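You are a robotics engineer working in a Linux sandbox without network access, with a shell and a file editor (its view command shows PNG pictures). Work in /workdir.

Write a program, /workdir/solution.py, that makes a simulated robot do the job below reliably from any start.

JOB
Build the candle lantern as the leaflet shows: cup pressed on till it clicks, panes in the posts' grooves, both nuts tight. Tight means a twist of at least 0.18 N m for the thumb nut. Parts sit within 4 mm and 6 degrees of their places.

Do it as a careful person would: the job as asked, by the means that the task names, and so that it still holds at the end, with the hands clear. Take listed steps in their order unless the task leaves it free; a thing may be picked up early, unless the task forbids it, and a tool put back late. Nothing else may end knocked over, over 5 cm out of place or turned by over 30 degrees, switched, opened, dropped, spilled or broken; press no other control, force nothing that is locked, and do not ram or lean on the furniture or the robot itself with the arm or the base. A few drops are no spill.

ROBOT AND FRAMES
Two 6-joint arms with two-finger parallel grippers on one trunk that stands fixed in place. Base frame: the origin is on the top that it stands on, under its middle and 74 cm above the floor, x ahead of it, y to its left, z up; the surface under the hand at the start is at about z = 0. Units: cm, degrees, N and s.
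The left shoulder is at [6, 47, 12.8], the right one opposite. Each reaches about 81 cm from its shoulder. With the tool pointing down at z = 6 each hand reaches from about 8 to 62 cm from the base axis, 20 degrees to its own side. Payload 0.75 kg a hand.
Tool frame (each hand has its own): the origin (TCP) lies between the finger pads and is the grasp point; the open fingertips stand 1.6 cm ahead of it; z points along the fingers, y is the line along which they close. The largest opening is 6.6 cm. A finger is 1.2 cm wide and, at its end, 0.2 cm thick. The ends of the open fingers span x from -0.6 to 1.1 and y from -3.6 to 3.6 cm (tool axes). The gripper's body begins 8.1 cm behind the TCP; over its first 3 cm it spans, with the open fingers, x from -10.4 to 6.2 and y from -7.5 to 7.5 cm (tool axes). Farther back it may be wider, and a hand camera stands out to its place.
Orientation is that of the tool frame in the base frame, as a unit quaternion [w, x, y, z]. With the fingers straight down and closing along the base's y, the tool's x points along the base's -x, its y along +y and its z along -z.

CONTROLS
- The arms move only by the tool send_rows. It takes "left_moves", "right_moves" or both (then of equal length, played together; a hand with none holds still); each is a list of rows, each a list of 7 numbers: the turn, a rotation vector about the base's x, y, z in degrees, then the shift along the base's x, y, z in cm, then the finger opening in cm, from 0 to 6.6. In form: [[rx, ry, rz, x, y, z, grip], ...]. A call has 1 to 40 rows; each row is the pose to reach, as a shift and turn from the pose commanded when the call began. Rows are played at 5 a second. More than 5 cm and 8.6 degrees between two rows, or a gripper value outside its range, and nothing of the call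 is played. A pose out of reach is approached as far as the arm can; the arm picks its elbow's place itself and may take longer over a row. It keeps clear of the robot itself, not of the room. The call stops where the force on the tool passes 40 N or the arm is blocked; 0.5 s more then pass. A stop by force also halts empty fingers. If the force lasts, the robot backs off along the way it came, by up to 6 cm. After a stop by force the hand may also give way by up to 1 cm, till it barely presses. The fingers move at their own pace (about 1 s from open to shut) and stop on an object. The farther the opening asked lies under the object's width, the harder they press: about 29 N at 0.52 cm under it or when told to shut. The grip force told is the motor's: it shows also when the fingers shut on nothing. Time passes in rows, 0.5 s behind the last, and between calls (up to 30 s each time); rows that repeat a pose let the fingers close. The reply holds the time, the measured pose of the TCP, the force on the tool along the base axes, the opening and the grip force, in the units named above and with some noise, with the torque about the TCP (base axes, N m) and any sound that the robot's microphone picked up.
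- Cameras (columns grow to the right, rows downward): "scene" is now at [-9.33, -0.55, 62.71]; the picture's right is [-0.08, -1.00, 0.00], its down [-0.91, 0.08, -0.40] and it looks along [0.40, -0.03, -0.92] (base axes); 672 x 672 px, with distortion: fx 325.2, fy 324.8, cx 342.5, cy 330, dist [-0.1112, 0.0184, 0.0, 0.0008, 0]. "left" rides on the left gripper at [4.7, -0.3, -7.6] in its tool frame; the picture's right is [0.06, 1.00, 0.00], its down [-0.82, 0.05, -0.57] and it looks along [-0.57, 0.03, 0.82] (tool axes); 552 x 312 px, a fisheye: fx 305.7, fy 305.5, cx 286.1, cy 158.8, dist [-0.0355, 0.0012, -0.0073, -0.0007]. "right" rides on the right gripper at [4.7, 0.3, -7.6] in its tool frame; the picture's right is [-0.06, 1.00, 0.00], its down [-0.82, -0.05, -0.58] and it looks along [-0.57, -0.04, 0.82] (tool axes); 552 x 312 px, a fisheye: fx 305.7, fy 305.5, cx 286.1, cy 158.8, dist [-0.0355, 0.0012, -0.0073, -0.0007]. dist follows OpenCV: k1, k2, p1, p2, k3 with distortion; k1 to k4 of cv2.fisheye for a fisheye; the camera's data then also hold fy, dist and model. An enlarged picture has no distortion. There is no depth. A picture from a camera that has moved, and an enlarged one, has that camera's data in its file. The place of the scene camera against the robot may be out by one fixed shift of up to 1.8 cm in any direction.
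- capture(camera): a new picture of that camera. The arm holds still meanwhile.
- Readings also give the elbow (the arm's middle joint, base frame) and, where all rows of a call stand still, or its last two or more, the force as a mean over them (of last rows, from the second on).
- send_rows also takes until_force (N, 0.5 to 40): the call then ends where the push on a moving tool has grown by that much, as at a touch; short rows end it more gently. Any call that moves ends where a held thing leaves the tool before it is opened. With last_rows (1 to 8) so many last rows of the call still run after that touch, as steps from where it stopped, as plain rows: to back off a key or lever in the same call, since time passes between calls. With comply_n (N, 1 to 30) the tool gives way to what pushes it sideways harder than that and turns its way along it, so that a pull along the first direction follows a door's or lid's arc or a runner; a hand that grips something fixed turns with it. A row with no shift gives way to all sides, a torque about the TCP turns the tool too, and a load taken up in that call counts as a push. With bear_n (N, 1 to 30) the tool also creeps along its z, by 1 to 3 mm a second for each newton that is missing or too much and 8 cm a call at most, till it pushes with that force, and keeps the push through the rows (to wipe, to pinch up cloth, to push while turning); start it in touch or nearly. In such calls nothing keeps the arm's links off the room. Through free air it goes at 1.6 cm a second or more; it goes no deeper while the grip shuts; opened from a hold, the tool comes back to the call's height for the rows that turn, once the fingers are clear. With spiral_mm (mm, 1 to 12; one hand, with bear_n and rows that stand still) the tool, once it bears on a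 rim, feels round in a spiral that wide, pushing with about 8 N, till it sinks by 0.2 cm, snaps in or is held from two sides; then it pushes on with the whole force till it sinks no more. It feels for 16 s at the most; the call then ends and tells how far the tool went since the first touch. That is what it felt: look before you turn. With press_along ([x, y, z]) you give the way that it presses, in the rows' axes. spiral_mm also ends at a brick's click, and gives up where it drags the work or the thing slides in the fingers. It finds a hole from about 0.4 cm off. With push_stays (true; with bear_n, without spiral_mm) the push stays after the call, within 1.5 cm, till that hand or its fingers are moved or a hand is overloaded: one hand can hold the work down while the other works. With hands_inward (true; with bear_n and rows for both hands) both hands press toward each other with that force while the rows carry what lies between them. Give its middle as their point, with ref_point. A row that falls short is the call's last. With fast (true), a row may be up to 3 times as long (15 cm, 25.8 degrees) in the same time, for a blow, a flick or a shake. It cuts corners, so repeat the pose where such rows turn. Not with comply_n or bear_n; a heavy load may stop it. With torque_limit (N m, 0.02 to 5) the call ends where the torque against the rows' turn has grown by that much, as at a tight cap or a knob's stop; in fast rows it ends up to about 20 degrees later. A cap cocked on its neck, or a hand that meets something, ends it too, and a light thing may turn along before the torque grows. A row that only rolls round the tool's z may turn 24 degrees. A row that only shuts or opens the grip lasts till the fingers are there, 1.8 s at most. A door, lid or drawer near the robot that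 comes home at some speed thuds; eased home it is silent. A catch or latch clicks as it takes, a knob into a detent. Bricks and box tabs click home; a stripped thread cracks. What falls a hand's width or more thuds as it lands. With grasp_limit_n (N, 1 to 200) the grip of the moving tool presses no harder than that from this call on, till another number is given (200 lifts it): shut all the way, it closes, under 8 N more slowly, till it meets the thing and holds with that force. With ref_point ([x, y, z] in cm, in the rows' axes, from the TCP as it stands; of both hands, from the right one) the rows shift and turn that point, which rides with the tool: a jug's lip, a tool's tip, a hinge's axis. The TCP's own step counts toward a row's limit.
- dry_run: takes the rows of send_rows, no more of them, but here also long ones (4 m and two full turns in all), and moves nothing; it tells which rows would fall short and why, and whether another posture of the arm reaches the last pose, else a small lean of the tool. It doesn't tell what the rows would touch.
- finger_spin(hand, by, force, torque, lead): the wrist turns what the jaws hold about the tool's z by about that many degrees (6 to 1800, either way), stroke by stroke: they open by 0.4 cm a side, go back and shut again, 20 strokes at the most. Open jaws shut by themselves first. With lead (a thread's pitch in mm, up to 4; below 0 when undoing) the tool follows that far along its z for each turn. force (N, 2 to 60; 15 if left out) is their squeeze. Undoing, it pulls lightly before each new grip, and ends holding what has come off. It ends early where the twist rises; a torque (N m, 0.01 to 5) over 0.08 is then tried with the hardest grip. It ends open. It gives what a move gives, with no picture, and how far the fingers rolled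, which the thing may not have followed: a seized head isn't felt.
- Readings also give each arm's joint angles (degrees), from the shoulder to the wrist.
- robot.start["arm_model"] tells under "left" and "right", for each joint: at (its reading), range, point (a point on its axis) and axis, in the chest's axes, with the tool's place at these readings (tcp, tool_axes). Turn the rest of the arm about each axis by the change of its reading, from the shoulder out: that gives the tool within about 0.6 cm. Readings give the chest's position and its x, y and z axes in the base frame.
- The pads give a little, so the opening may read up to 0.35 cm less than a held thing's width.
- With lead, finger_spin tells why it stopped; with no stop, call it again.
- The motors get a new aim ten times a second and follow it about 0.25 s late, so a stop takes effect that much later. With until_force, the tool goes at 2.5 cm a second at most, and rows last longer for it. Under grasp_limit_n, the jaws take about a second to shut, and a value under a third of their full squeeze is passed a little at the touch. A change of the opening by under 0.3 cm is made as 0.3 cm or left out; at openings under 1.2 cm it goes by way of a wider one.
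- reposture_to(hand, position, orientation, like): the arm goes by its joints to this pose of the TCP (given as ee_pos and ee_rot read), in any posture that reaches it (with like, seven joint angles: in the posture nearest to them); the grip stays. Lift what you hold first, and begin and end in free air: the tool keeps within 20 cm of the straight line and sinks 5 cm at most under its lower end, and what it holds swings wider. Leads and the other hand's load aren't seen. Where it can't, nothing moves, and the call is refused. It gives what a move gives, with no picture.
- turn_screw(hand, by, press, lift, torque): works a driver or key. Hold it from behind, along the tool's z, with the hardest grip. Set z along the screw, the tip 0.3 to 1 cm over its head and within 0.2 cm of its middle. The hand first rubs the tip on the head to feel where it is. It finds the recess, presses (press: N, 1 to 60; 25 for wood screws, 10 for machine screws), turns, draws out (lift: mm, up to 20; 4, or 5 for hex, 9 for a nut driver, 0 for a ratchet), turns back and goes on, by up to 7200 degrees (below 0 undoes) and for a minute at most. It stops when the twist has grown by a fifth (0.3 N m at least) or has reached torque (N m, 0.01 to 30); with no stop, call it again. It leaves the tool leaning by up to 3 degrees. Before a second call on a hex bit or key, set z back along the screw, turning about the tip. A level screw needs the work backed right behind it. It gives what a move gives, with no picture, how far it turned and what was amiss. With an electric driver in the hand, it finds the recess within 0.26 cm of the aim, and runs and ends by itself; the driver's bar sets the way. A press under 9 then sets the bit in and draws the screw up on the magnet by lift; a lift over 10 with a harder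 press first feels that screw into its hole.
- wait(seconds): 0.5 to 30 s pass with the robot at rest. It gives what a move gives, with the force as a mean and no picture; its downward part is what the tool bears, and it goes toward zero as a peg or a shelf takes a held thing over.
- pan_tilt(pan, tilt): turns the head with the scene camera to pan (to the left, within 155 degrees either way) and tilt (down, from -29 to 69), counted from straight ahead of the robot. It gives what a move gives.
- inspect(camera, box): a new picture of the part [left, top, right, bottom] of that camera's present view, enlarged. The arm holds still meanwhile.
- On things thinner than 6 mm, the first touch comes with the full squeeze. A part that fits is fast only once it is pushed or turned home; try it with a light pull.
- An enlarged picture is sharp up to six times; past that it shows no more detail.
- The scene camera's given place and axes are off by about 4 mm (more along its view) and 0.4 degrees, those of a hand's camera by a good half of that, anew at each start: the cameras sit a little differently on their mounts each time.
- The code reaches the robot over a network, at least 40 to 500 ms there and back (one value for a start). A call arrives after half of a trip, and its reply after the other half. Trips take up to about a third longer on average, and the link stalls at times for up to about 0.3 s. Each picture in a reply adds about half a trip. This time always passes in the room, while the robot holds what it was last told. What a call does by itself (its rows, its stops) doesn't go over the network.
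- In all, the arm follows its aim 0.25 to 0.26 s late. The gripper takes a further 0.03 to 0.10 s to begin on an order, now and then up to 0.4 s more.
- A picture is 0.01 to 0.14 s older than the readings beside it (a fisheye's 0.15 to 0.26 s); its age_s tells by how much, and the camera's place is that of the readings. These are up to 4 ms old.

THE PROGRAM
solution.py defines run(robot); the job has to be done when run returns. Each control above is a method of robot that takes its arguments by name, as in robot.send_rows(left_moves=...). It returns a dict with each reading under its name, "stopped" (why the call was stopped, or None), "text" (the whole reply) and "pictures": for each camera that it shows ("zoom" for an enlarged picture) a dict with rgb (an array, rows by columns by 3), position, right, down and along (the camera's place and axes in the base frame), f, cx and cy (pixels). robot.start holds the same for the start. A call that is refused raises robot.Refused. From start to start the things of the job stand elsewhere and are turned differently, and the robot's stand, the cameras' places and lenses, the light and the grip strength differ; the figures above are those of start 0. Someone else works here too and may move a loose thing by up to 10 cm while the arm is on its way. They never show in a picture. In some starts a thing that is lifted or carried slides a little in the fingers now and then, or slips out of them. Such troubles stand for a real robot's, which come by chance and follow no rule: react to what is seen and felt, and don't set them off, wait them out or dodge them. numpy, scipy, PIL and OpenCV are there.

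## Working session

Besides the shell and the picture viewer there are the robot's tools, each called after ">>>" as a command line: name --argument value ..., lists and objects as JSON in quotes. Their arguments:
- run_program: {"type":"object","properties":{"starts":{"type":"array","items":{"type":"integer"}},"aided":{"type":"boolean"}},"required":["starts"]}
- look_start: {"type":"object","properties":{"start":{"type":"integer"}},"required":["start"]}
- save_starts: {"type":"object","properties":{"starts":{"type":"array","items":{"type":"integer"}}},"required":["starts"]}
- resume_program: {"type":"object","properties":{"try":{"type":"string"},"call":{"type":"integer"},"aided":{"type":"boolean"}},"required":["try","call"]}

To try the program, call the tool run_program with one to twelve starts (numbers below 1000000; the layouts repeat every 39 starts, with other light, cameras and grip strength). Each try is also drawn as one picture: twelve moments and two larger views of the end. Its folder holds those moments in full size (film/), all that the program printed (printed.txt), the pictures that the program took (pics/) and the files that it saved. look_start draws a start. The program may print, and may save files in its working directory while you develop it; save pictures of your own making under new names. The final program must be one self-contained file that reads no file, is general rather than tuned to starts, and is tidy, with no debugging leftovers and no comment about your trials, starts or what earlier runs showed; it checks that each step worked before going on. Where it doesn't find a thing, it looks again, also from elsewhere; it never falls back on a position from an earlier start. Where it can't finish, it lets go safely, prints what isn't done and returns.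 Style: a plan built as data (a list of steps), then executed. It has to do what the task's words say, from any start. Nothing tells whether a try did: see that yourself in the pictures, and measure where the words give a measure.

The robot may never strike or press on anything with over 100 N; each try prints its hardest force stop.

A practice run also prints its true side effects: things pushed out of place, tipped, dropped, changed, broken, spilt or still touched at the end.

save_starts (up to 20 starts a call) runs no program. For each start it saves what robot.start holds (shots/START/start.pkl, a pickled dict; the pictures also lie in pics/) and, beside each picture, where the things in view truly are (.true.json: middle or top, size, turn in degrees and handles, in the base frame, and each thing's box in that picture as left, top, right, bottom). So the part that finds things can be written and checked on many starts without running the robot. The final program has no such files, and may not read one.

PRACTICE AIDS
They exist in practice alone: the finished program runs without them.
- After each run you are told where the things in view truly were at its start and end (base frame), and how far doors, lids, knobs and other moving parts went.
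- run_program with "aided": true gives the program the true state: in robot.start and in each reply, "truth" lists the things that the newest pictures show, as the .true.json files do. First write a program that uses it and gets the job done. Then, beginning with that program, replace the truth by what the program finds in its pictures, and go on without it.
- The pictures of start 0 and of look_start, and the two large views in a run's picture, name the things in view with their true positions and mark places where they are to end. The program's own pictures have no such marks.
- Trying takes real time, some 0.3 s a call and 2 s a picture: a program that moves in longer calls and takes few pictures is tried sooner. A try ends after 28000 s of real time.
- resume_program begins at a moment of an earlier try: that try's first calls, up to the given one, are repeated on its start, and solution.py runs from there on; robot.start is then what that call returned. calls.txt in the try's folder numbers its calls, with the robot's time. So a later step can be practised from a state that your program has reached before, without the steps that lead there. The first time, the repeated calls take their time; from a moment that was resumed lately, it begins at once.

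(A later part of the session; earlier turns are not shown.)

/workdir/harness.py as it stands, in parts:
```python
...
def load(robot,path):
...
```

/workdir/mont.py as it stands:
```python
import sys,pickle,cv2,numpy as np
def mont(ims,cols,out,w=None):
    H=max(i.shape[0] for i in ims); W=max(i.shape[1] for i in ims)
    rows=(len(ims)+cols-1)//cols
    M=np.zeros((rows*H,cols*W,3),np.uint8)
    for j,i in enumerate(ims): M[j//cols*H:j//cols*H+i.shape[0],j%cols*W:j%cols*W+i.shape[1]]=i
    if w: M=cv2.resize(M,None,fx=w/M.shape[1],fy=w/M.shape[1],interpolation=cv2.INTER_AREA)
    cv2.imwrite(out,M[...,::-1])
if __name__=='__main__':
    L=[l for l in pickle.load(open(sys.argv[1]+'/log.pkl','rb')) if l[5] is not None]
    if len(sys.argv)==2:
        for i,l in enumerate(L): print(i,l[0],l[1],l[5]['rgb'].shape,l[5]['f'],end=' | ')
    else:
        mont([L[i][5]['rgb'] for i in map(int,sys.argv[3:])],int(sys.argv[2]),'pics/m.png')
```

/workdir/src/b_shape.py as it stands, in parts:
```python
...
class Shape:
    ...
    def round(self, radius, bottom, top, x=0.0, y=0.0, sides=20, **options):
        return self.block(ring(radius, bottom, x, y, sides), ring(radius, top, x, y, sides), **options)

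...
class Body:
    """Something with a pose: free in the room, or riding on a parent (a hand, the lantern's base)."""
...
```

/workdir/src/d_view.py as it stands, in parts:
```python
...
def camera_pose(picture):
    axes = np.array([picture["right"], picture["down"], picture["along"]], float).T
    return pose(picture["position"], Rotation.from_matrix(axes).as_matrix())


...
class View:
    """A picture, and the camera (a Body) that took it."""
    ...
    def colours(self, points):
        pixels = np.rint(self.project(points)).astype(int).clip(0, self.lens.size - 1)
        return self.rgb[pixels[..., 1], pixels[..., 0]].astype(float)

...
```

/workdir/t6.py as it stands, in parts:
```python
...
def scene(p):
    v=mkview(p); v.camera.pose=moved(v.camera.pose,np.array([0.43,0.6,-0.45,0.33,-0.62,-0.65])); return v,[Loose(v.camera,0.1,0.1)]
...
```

```bash
cd /workdir && ls shots/0 shots/0/pics && cat > t17.py <<'EOF'
import json,glob,pickle,numpy as np
for s in range(39):
    T={}
    for f in glob.glob(f'shots/{s}/pics/*.true.json'):
        d=json.load(open(f)); d=d if isinstance(d,list) else d.get('things',d)
        for t in d: T[(t['name'],tuple(np.round(t['centre'][:2])))]=t
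    g=lambda n:[t for k,t in T.items() if n in k[0]]
    p=lambda n,y=0:' '.join('%d,%d'%tuple(np.round(t['centre'][:2]))+('/%d'%(t['yaw']%180) if y else '') for t in g(n)) or '?'
    r=lambda n:'%d,%d'%tuple(np.mean([t['centre'][:2] for t in g(n)],0)) if g(n) else '?'
    print(s,'B',p('base',1),'|P',r('post'),'|G',r('pane'),'|F',p('frame',1),'|cup',p('cup'),'|can',p('beeswax'),'|H',p('hood'),'|S',p('strap',1),'|N',p('nut'),'|L',p('leaflet',1))
EOF
python t17.py; python - <<'EOF'
import cv2,glob
from mont import mont
ims=[cv2.imread(glob.glob(f'/workdir/shots/{s}/pics/*scene.png')[0])[40:520,:,::-1] for s in (1,7,12,18,23,27,31,34,38)]
mont(ims,3,'/workdir/pics/m.png',1700)
EOF
```

```text
shots/0:
pics
start.pkl

shots/0/pics:
000_left.json
000_left.png
000_left.true.json
000_right.json
000_right.png
000_right.true.json
000_scene.json
000_scene.png
000_scene.true.json
0 B 28,0/5 |P 37,27 |G 35,-26 |F 9,26/14 |cup 26,17 |can 12,5 |H 7,-32 |S 24,-38/93 |N 12,-4 22,-21 |L ?
1 B 33,12/84 |P 47,37 |G 45,-16 |F 32,40/88 |cup 36,-7 |can 19,33 |H 16,-1 |S 29,-32/44 |N 54,-32 48,-38 |L ?
2 B 30,9/179 |P 42,32 |G 40,-21 |F 18,29/176 |cup 7,-15 |can 47,-21 |H 28,-15 |S 37,-40/152 |N 15,-32 22,-30 |L ?
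3 B 38,10/91 |P 47,37 |G 45,-16 |F 29,44/96 |cup 55,11 |can 20,4 |H 18,-25 |S 32,-18/100 |N 38,23 24,-12 |L ?
4 B 39,10/90 |P 47,37 |G 45,-16 |F 24,32/98 |cup 32,-9 |can 16,2 |H 16,-34 |S 37,-3/0 |N 28,18 26,-18 |L ?
5 B 31,-1/17 |P 42,22 |G 40,-31 |F 14,27/23 |cup 13,-19 |can 14,-1 |H 25,-27 |S 30,-45/88 |N 24,-13 43,-50 |L ?
6 B 28,-1/114 |P 37,27 |G 35,-26 |F 13,29/17 |cup 10,10 |can 0,-21 |H 9,-9 |S 27,-43/156 |N 6,-27 22,-28 |L ?
7 B 40,10/90 |P 47,37 |G 45,-16 |F 31,37/106 |cup 24,20 |can 28,3 |H 31,-7 |S 24,-18/162 |N 55,6 42,-38 |L ?
8 B 41,2/82 |P 42,27 |G 40,-26 |F 13,23/71 |cup 24,0 |can 30,-26 |H 6,-22 |S 24,-20/87 |N 31,-16 48,-22 |L ?
9 B 38,9/85 |P 47,37 |G 45,-16 |F 23,30/175 |cup 13,10 |can 23,15 |H 31,-16 |S 7,-13/174 |N 50,-1 22,-20 |L ?
10 B 27,6/17 |P 47,27 |G 45,-26 |F 25,37/55 |cup 48,3 |can 20,-25 |H 31,-24 |S 56,-26/90 |N 23,-31 42,-13 |L ?
11 B 46,-3/66 |P 47,27 |G 45,-26 |F 26,29/106 |cup 41,17 |can 23,-26 |H 19,-1 |S 46,-45/167 |N 30,-16 57,-21 |L ?
12 B 45,6/92 |P 47,37 |G 45,-16 |F 33,35/81 |cup 30,18 |can 31,6 |H 27,-2 |S 55,-21/85 |N 32,-26 16,-25 |L ?
13 B 42,5/59 |P 42,37 |G 40,-16 |F 24,43/87 |cup 26,-2 |can 38,34 |H 10,-11 |S 26,-32/1 |N 20,4 31,-20 |L ?
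14 B 46,2/67 |P 47,27 |G 45,-26 |F 24,30/136 |cup 17,10 |can 17,-12 |H 25,-29 |S 36,-46/179 |N 32,-38 63,-18 |L ?
15 B 43,9/100 |P 42,32 |G 40,-21 |F 19,22/4 |cup 34,44 |can 10,-17 |H 23,-34 |S 18,2/64 |N 50,-17 30,-8 |L ?
16 B 45,5/178 |P 47,27 |G 45,-26 |F 19,28/104 |cup 16,6 |can 18,-19 |H 26,-8 |S 28,-47/99 |N 62,-29 48,-11 |L ?
17 B 41,3/103 |P 47,27 |G 45,-26 |F 24,28/110 |cup 25,11 |can 26,-26 |H 28,-18 |S 33,-49/5 |N 35,-33 24,-3 |L ?
18 B 43,5/167 |P 47,27 |G 45,-26 |F 21,28/133 |cup 50,-10 |can 21,1 |H 42,-47 |S 26,-30/112 |N 15,2 29,-44 |L ?
19 B 32,1/148 |P 37,27 |G 35,-26 |F 16,30/17 |cup 14,1 |can 10,-9 |H 0,-31 |S 25,-39/88 |N 44,-31 25,-21 |L ?
20 B 45,-6/76 |P 47,17 |G 45,-36 |F 26,29/12 |cup 31,14 |can 24,-14 |H 23,-24 |S 42,-57/179 |N 45,-23 34,-50 |L ?
21 B 35,4/77 |P 42,32 |G 40,-21 |F 10,24/3 |cup 17,3 |can 34,-23 |H 17,-10 |S 50,-15/91 |N 8,-27 3,-22 |L ?
22 B 28,6/93 |P 32,32 |G 30,-21 |F 0,26/134 |cup 15,-17 |can 28,-9 |H 5,-19 |S 13,-31/174 |N 17,-6 16,9 |L ?
23 B 43,12/22 |P 47,37 |G 45,-16 |F 25,38/73 |cup 18,14 |can 28,-34 |H 29,-24 |S 28,-4/4 |N 33,-14 13,-4 |L ?
24 B 30,13/90 |P 47,37 |G 45,-16 |F 31,40/94 |cup 17,6 |can 32,-1 |H 17,-12 |S 43,-35/32 |N 42,-4 56,-12 |L ?
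25 B 34,2/1 |P 37,27 |G 35,-26 |F 7,21/137 |cup 11,2 |can 16,-31 |H 3,-30 |S 27,-45/127 |N 43,-8 21,-22 |L ?
26 B 41,8/94 |P 47,37 |G 45,-16 |F 34,48/13 |cup 37,25 |can 21,17 |H 31,-22 |S 49,-32/24 |N 53,6 30,12 |L ?
27 B 45,7/103 |P 47,37 |G 45,-16 |F 35,32/93 |cup 29,9 |can 33,17 |H 18,-16 |S 36,-26/91 |N 28,-23 9,-20 |L ?
28 B 43,7/69 |P 47,37 |G 45,-16 |F 27,41/0 |cup 16,5 |can 30,6 |H 16,-31 |S 32,-22/79 |N 16,-15 39,-38 |L ?
29 B 45,6/103 |P 47,37 |G 45,-16 |F 32,42/9 |cup 21,-5 |can 26,-24 |H 32,-13 |S 44,-39/67 |N 35,-27 14,-18 |L ?
30 B 44,-1/54 |P 47,27 |G 45,-26 |F 19,28/118 |cup 15,3 |can 19,-34 |H 23,-10 |S 36,-30/87 |N 7,-11 28,-26 |L ?
31 B 35,-1/16 |P 42,22 |G 40,-31 |F 16,30/8 |cup 14,-14 |can 26,-18 |H 41,-17 |S 53,-48/11 |N 21,-24 27,-41 |L ?
32 B 34,13/100 |P 42,37 |G 40,-16 |F 12,24/6 |cup 52,27 |can 29,-2 |H 49,11 |S 11,-32/7 |N 10,-15 37,-36 |L ?
33 B 40,3/163 |P 42,32 |G 40,-21 |F 17,31/21 |cup 22,14 |can 8,-21 |H 13,-12 |S 13,-32/2 |N 15,-5 21,-2 |L ?
34 B 46,10/129 |P 47,37 |G 45,-16 |F 28,33/7 |cup 28,18 |can 24,9 |H 28,-4 |S 24,-36/91 |N 37,-14 19,-31 |L ?
35 B 44,2/96 |P 42,32 |G 40,-21 |F 14,25/154 |cup 31,11 |can 30,1 |H 26,-7 |S 26,-34/85 |N 42,-39 6,-28 |L ?
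36 B 34,6/146 |P 42,32 |G 40,-21 |F 27,34/87 |cup 13,18 |can 25,-27 |H 12,-20 |S 46,-38/169 |N 13,-11 50,-21 |L ?
37 B 44,3/168 |P 47,37 |G 45,-16 |F 25,33/156 |cup 23,12 |can 30,10 |H 14,-25 |S 35,-30/96 |N 17,-11 24,-30 |L ?
38 B 33,17/85 |P 47,37 |G 45,-16 |F 30,41/99 |cup 32,-10 |can 14,13 |H 49,6 |S 26,-24/155 |N 26,-2 43,-32 |L ?
```

View /workdir/pics/m.png

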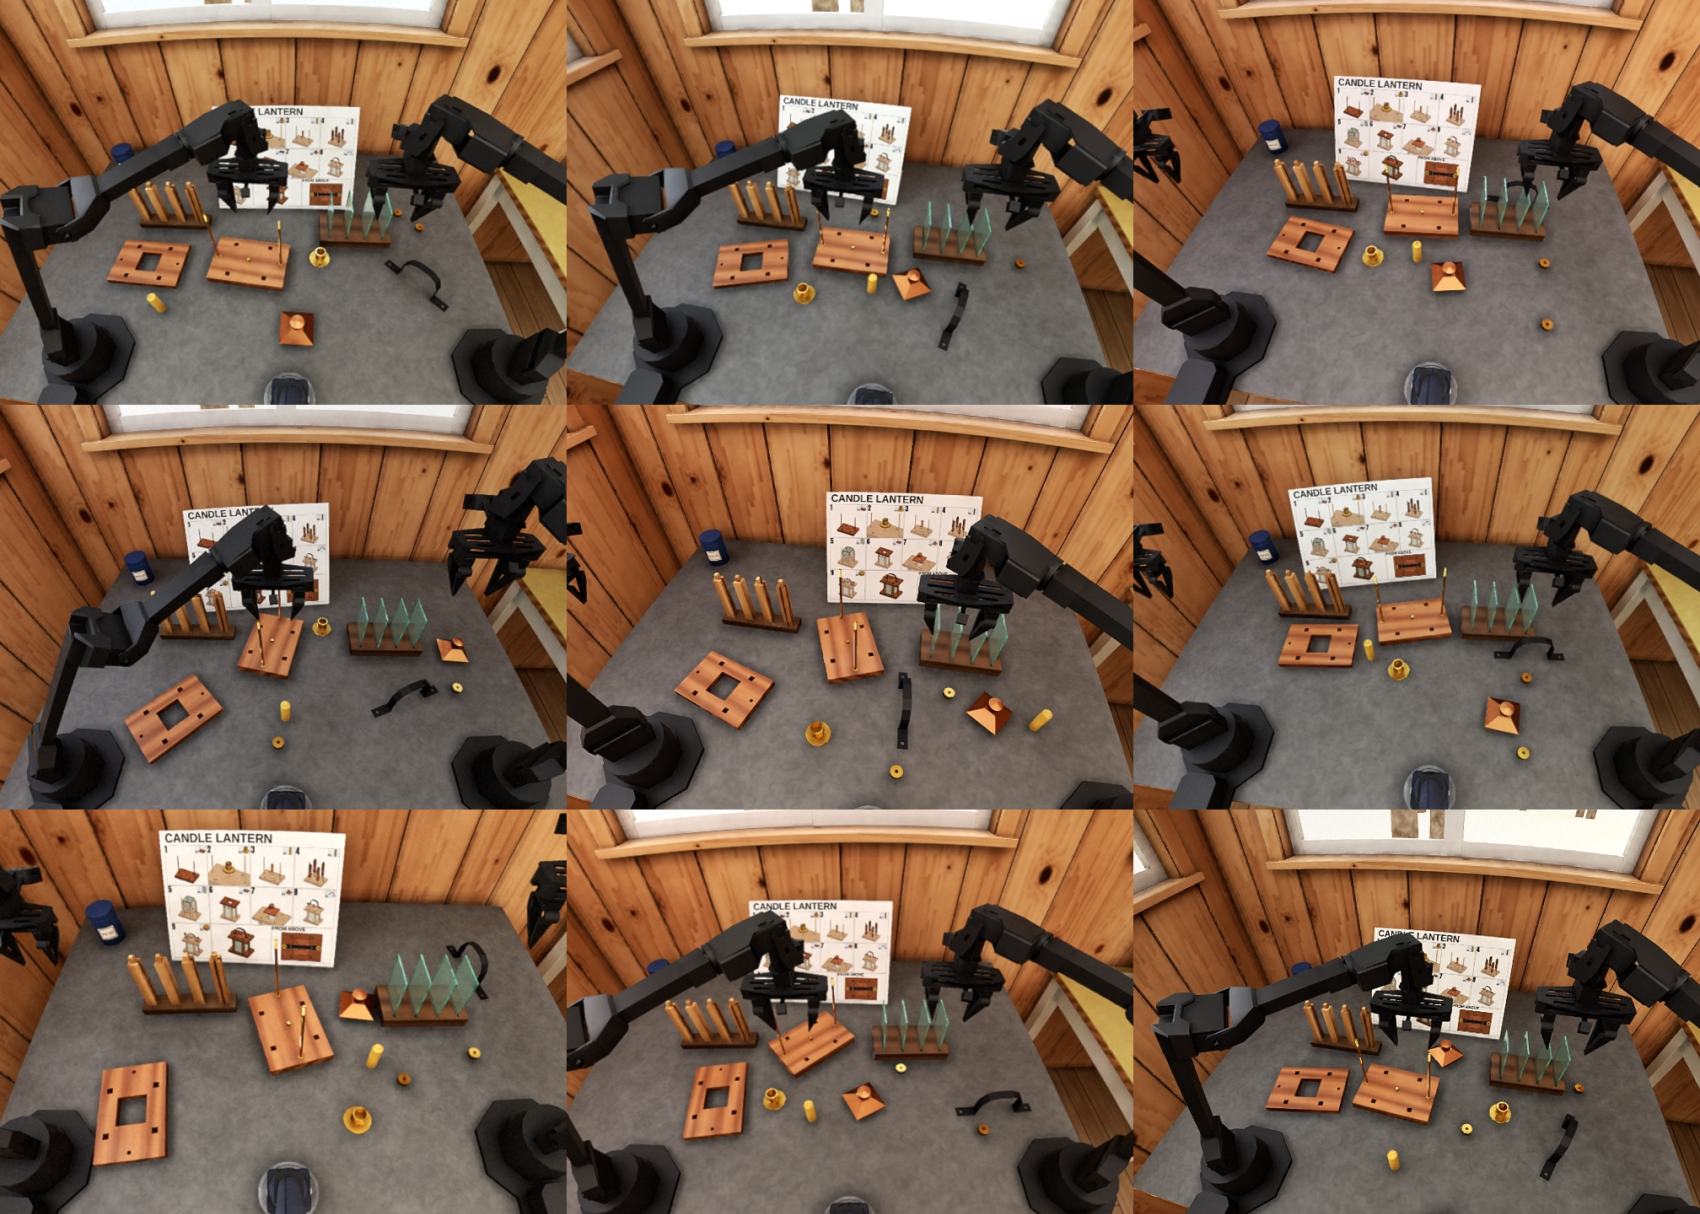

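```bash
cd /workdir && cat > t18.py <<'EOF'
from harness import *
ims=[]
for s in (2,12,31,32):
    st=pickle.load(open(f'shots/{s}/start.pkl','rb')); p=st['pictures']['scene']; v=View(p,Body('c',None,camera_pose(p)))
    g=np.mgrid[5:46:2,-40:41:2,0:1].reshape(3,-1).T
    c=v.colours(g); grey=np.median(c,0)
    rel=cv2.GaussianBlur(v.rgb.astype(np.float32),(0,0),0.7)/grey+0.05
    warm=(rel[...,0]-rel[...,2])/(rel[...,0]+rel[...,2]); lum=rel.mean(2)-0.05
    o=np.full(v.rgb.shape,128,np.uint8); o[lum<0.6]=(0,0,255); o[lum<0.45]=(0,0,120);o[lum>1.6]=255; o[warm>0.12]=(255,200,0); o[warm>0.22]=(255,0,0); o[(rel[...,1]/rel[...,0])>1.13]=(0,255,0)
    ims+=[v.rgb[100:560],o[100:560]]
mont(ims,4,'pics/m.png',1900)
for s in range(39):
    st=pickle.load(open(f'shots/{s}/start.pkl','rb')); print(s,np.round(st['left_ee_pos']),np.round(st['right_ee_pos']),np.round(st['pictures']['scene']['position']),round(st['pictures']['scene']['f']),np.round(st['arm_model']['left']['point'][1],1),end=' ; ' if s%2==0 else '\n')
EOF
python t18.py
```

```text
0 [29.  2. 26.] [ 34. -34.  32.] [-9. -1. 63.] 325 [ 6. 47.  0.] ; 1 [34.  9. 22.] [ 29. -19.  26.] [-7.  0. 64.] 330 [ 6. 47.  0.]
2 [35.  6. 22.] [ 32. -26.  22.] [-9. -0. 63.] 318 [ 6. 47.  0.] ; 3 [33. 13. 25.] [ 31. -17.  28.] [-9.  2. 63.] 322 [ 6. 47.  0.]
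4 [34. 11. 22.] [ 33. -14.  24.] [-8.  0. 63.] 360 [ 6. 47.  0.] ; 5 [39. 47. 20.] [ 37. -44.  32.] [-9. -1. 63.] 400 [ 6. 47.  0.]
6 [29.  0. 22.] [ 28. -31.  34.] [-8. -0. 63.] 320 [ 6. 47.  0.] ; 7 [33. 11. 22.] [ 31. -17.  27.] [-7.  1. 65.] 327 [ 6. 47.  0.]
8 [28.  7. 28.] [ 33. -26.  28.] [-8.  0. 64.] 368 [ 6. 47.  0.] ; 9 [33. 11. 22.] [ 32. -14.  22.] [-9.  1. 63.] 392 [ 6. 47.  0.]
10 [35.  6. 22.] [ 30. -19.  29.] [-8.  1. 64.] 380 [ 6. 47.  0.] ; 11 [35.  7. 22.] [ 34. -24.  26.] [-7. -0. 65.] 349 [ 6. 47.  0.]
12 [35. 69. 21.] [ 37. -20.  22.] [-8.  1. 64.] 344 [ 6. 47.  0.] ; 13 [35.  6. 24.] [ 29. -21.  30.] [-9.  1. 63.] 342 [ 6. 47.  0.]
14 [34.  8. 22.] [ 32. -27.  30.] [-8. -0. 64.] 333 [ 6. 47.  0.] ; 15 [33. 13. 25.] [ 32. -14.  22.] [-7.  0. 65.] 387 [ 6. 47.  0.]
16 [35.  5. 22.] [ 40. -32.  26.] [-8. -1. 64.] 321 [ 6. 47.  0.] ; 17 [35.  5. 22.] [ 37. -32.  26.] [-9. -1. 63.] 313 [ 6. 47.  0.]
18 [35.  3. 22.] [ 32. -34.  32.] [-7.  0. 65.] 343 [ 6. 47.  0.] ; 19 [40. 47. 21.] [ 39. -32.  22.] [-8. -1. 64.] 356 [ 6. 47.  0.]
20 [40. 47. 25.] [ 29. -34.  25.] [-8. -1. 64.] 336 [ 6. 47.  0.] ; 21 [35.  6. 22.] [ 35. -23.  22.] [-8.  1. 64.] 404 [ 6. 47.  0.]
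22 [34.  7. 22.] [ 36. -21.  22.] [-9.  1. 63.] 399 [ 6. 47.  0.] ; 23 [31. 73. 21.] [ 34. -10.  22.] [-7.  1. 65.] 369 [ 6. 47.  0.]
24 [32. 14. 22.] [ 32. -14.  22.] [-8.  1. 64.] 330 [ 6. 47.  0.] ; 25 [40. 47. 25.] [ 37. -41.  26.] [-9. -1. 63.] 326 [ 6. 47.  0.]
26 [33. 71. 21.] [ 32. -72.  21.] [-7.  2. 65.] 384 [ 6. 47.  0.] ; 27 [35. 69. 21.] [ 36. -21.  22.] [-8.  1. 64.] 332 [ 6. 47.  0.]
28 [34. 10. 24.] [ 29. -20.  31.] [-8.  1. 64.] 348 [ 6. 47.  0.] ; 29 [34. 11. 26.] [ 36. -21.  22.] [-9.  0. 63.] 344 [ 6. 47.  0.]
30 [35.  5. 22.] [ 32. -27.  22.] [-8.  0. 64.] 402 [ 6. 47.  0.] ; 31 [40. 47. 20.] [ 27. -39.  33.] [-8. -0. 64.] 401 [ 6. 47.  0.]
32 [34.  8. 22.] [ 34. -23.  22.] [-9.  0. 63.] 352 [ 6. 47.  0.] ; 33 [35.  6. 22.] [ 36. -20.  22.] [-8.  0. 64.] 387 [ 6. 47.  0.]
34 [34. 11. 22.] [ 36. -21.  22.] [-7. -0. 65.] 348 [ 6. 47.  0.] ; 35 [35.  6. 22.] [ 35. -33.  26.] [-8. -0. 64.] 310 [ 6. 47.  0.]
36 [28.  7. 28.] [ 39. -29.  22.] [-8.  0. 64.] 335 [ 6. 47.  0.] ; 37 [34. 11. 24.] [ 36. -21.  22.] [-8.  0. 64.] 416 [ 6. 47.  0.]
38 [33. 12. 22.] [ 31. -16.  28.] [-7.  2. 65.] 337 [ 6. 47.  0.] ; 
```

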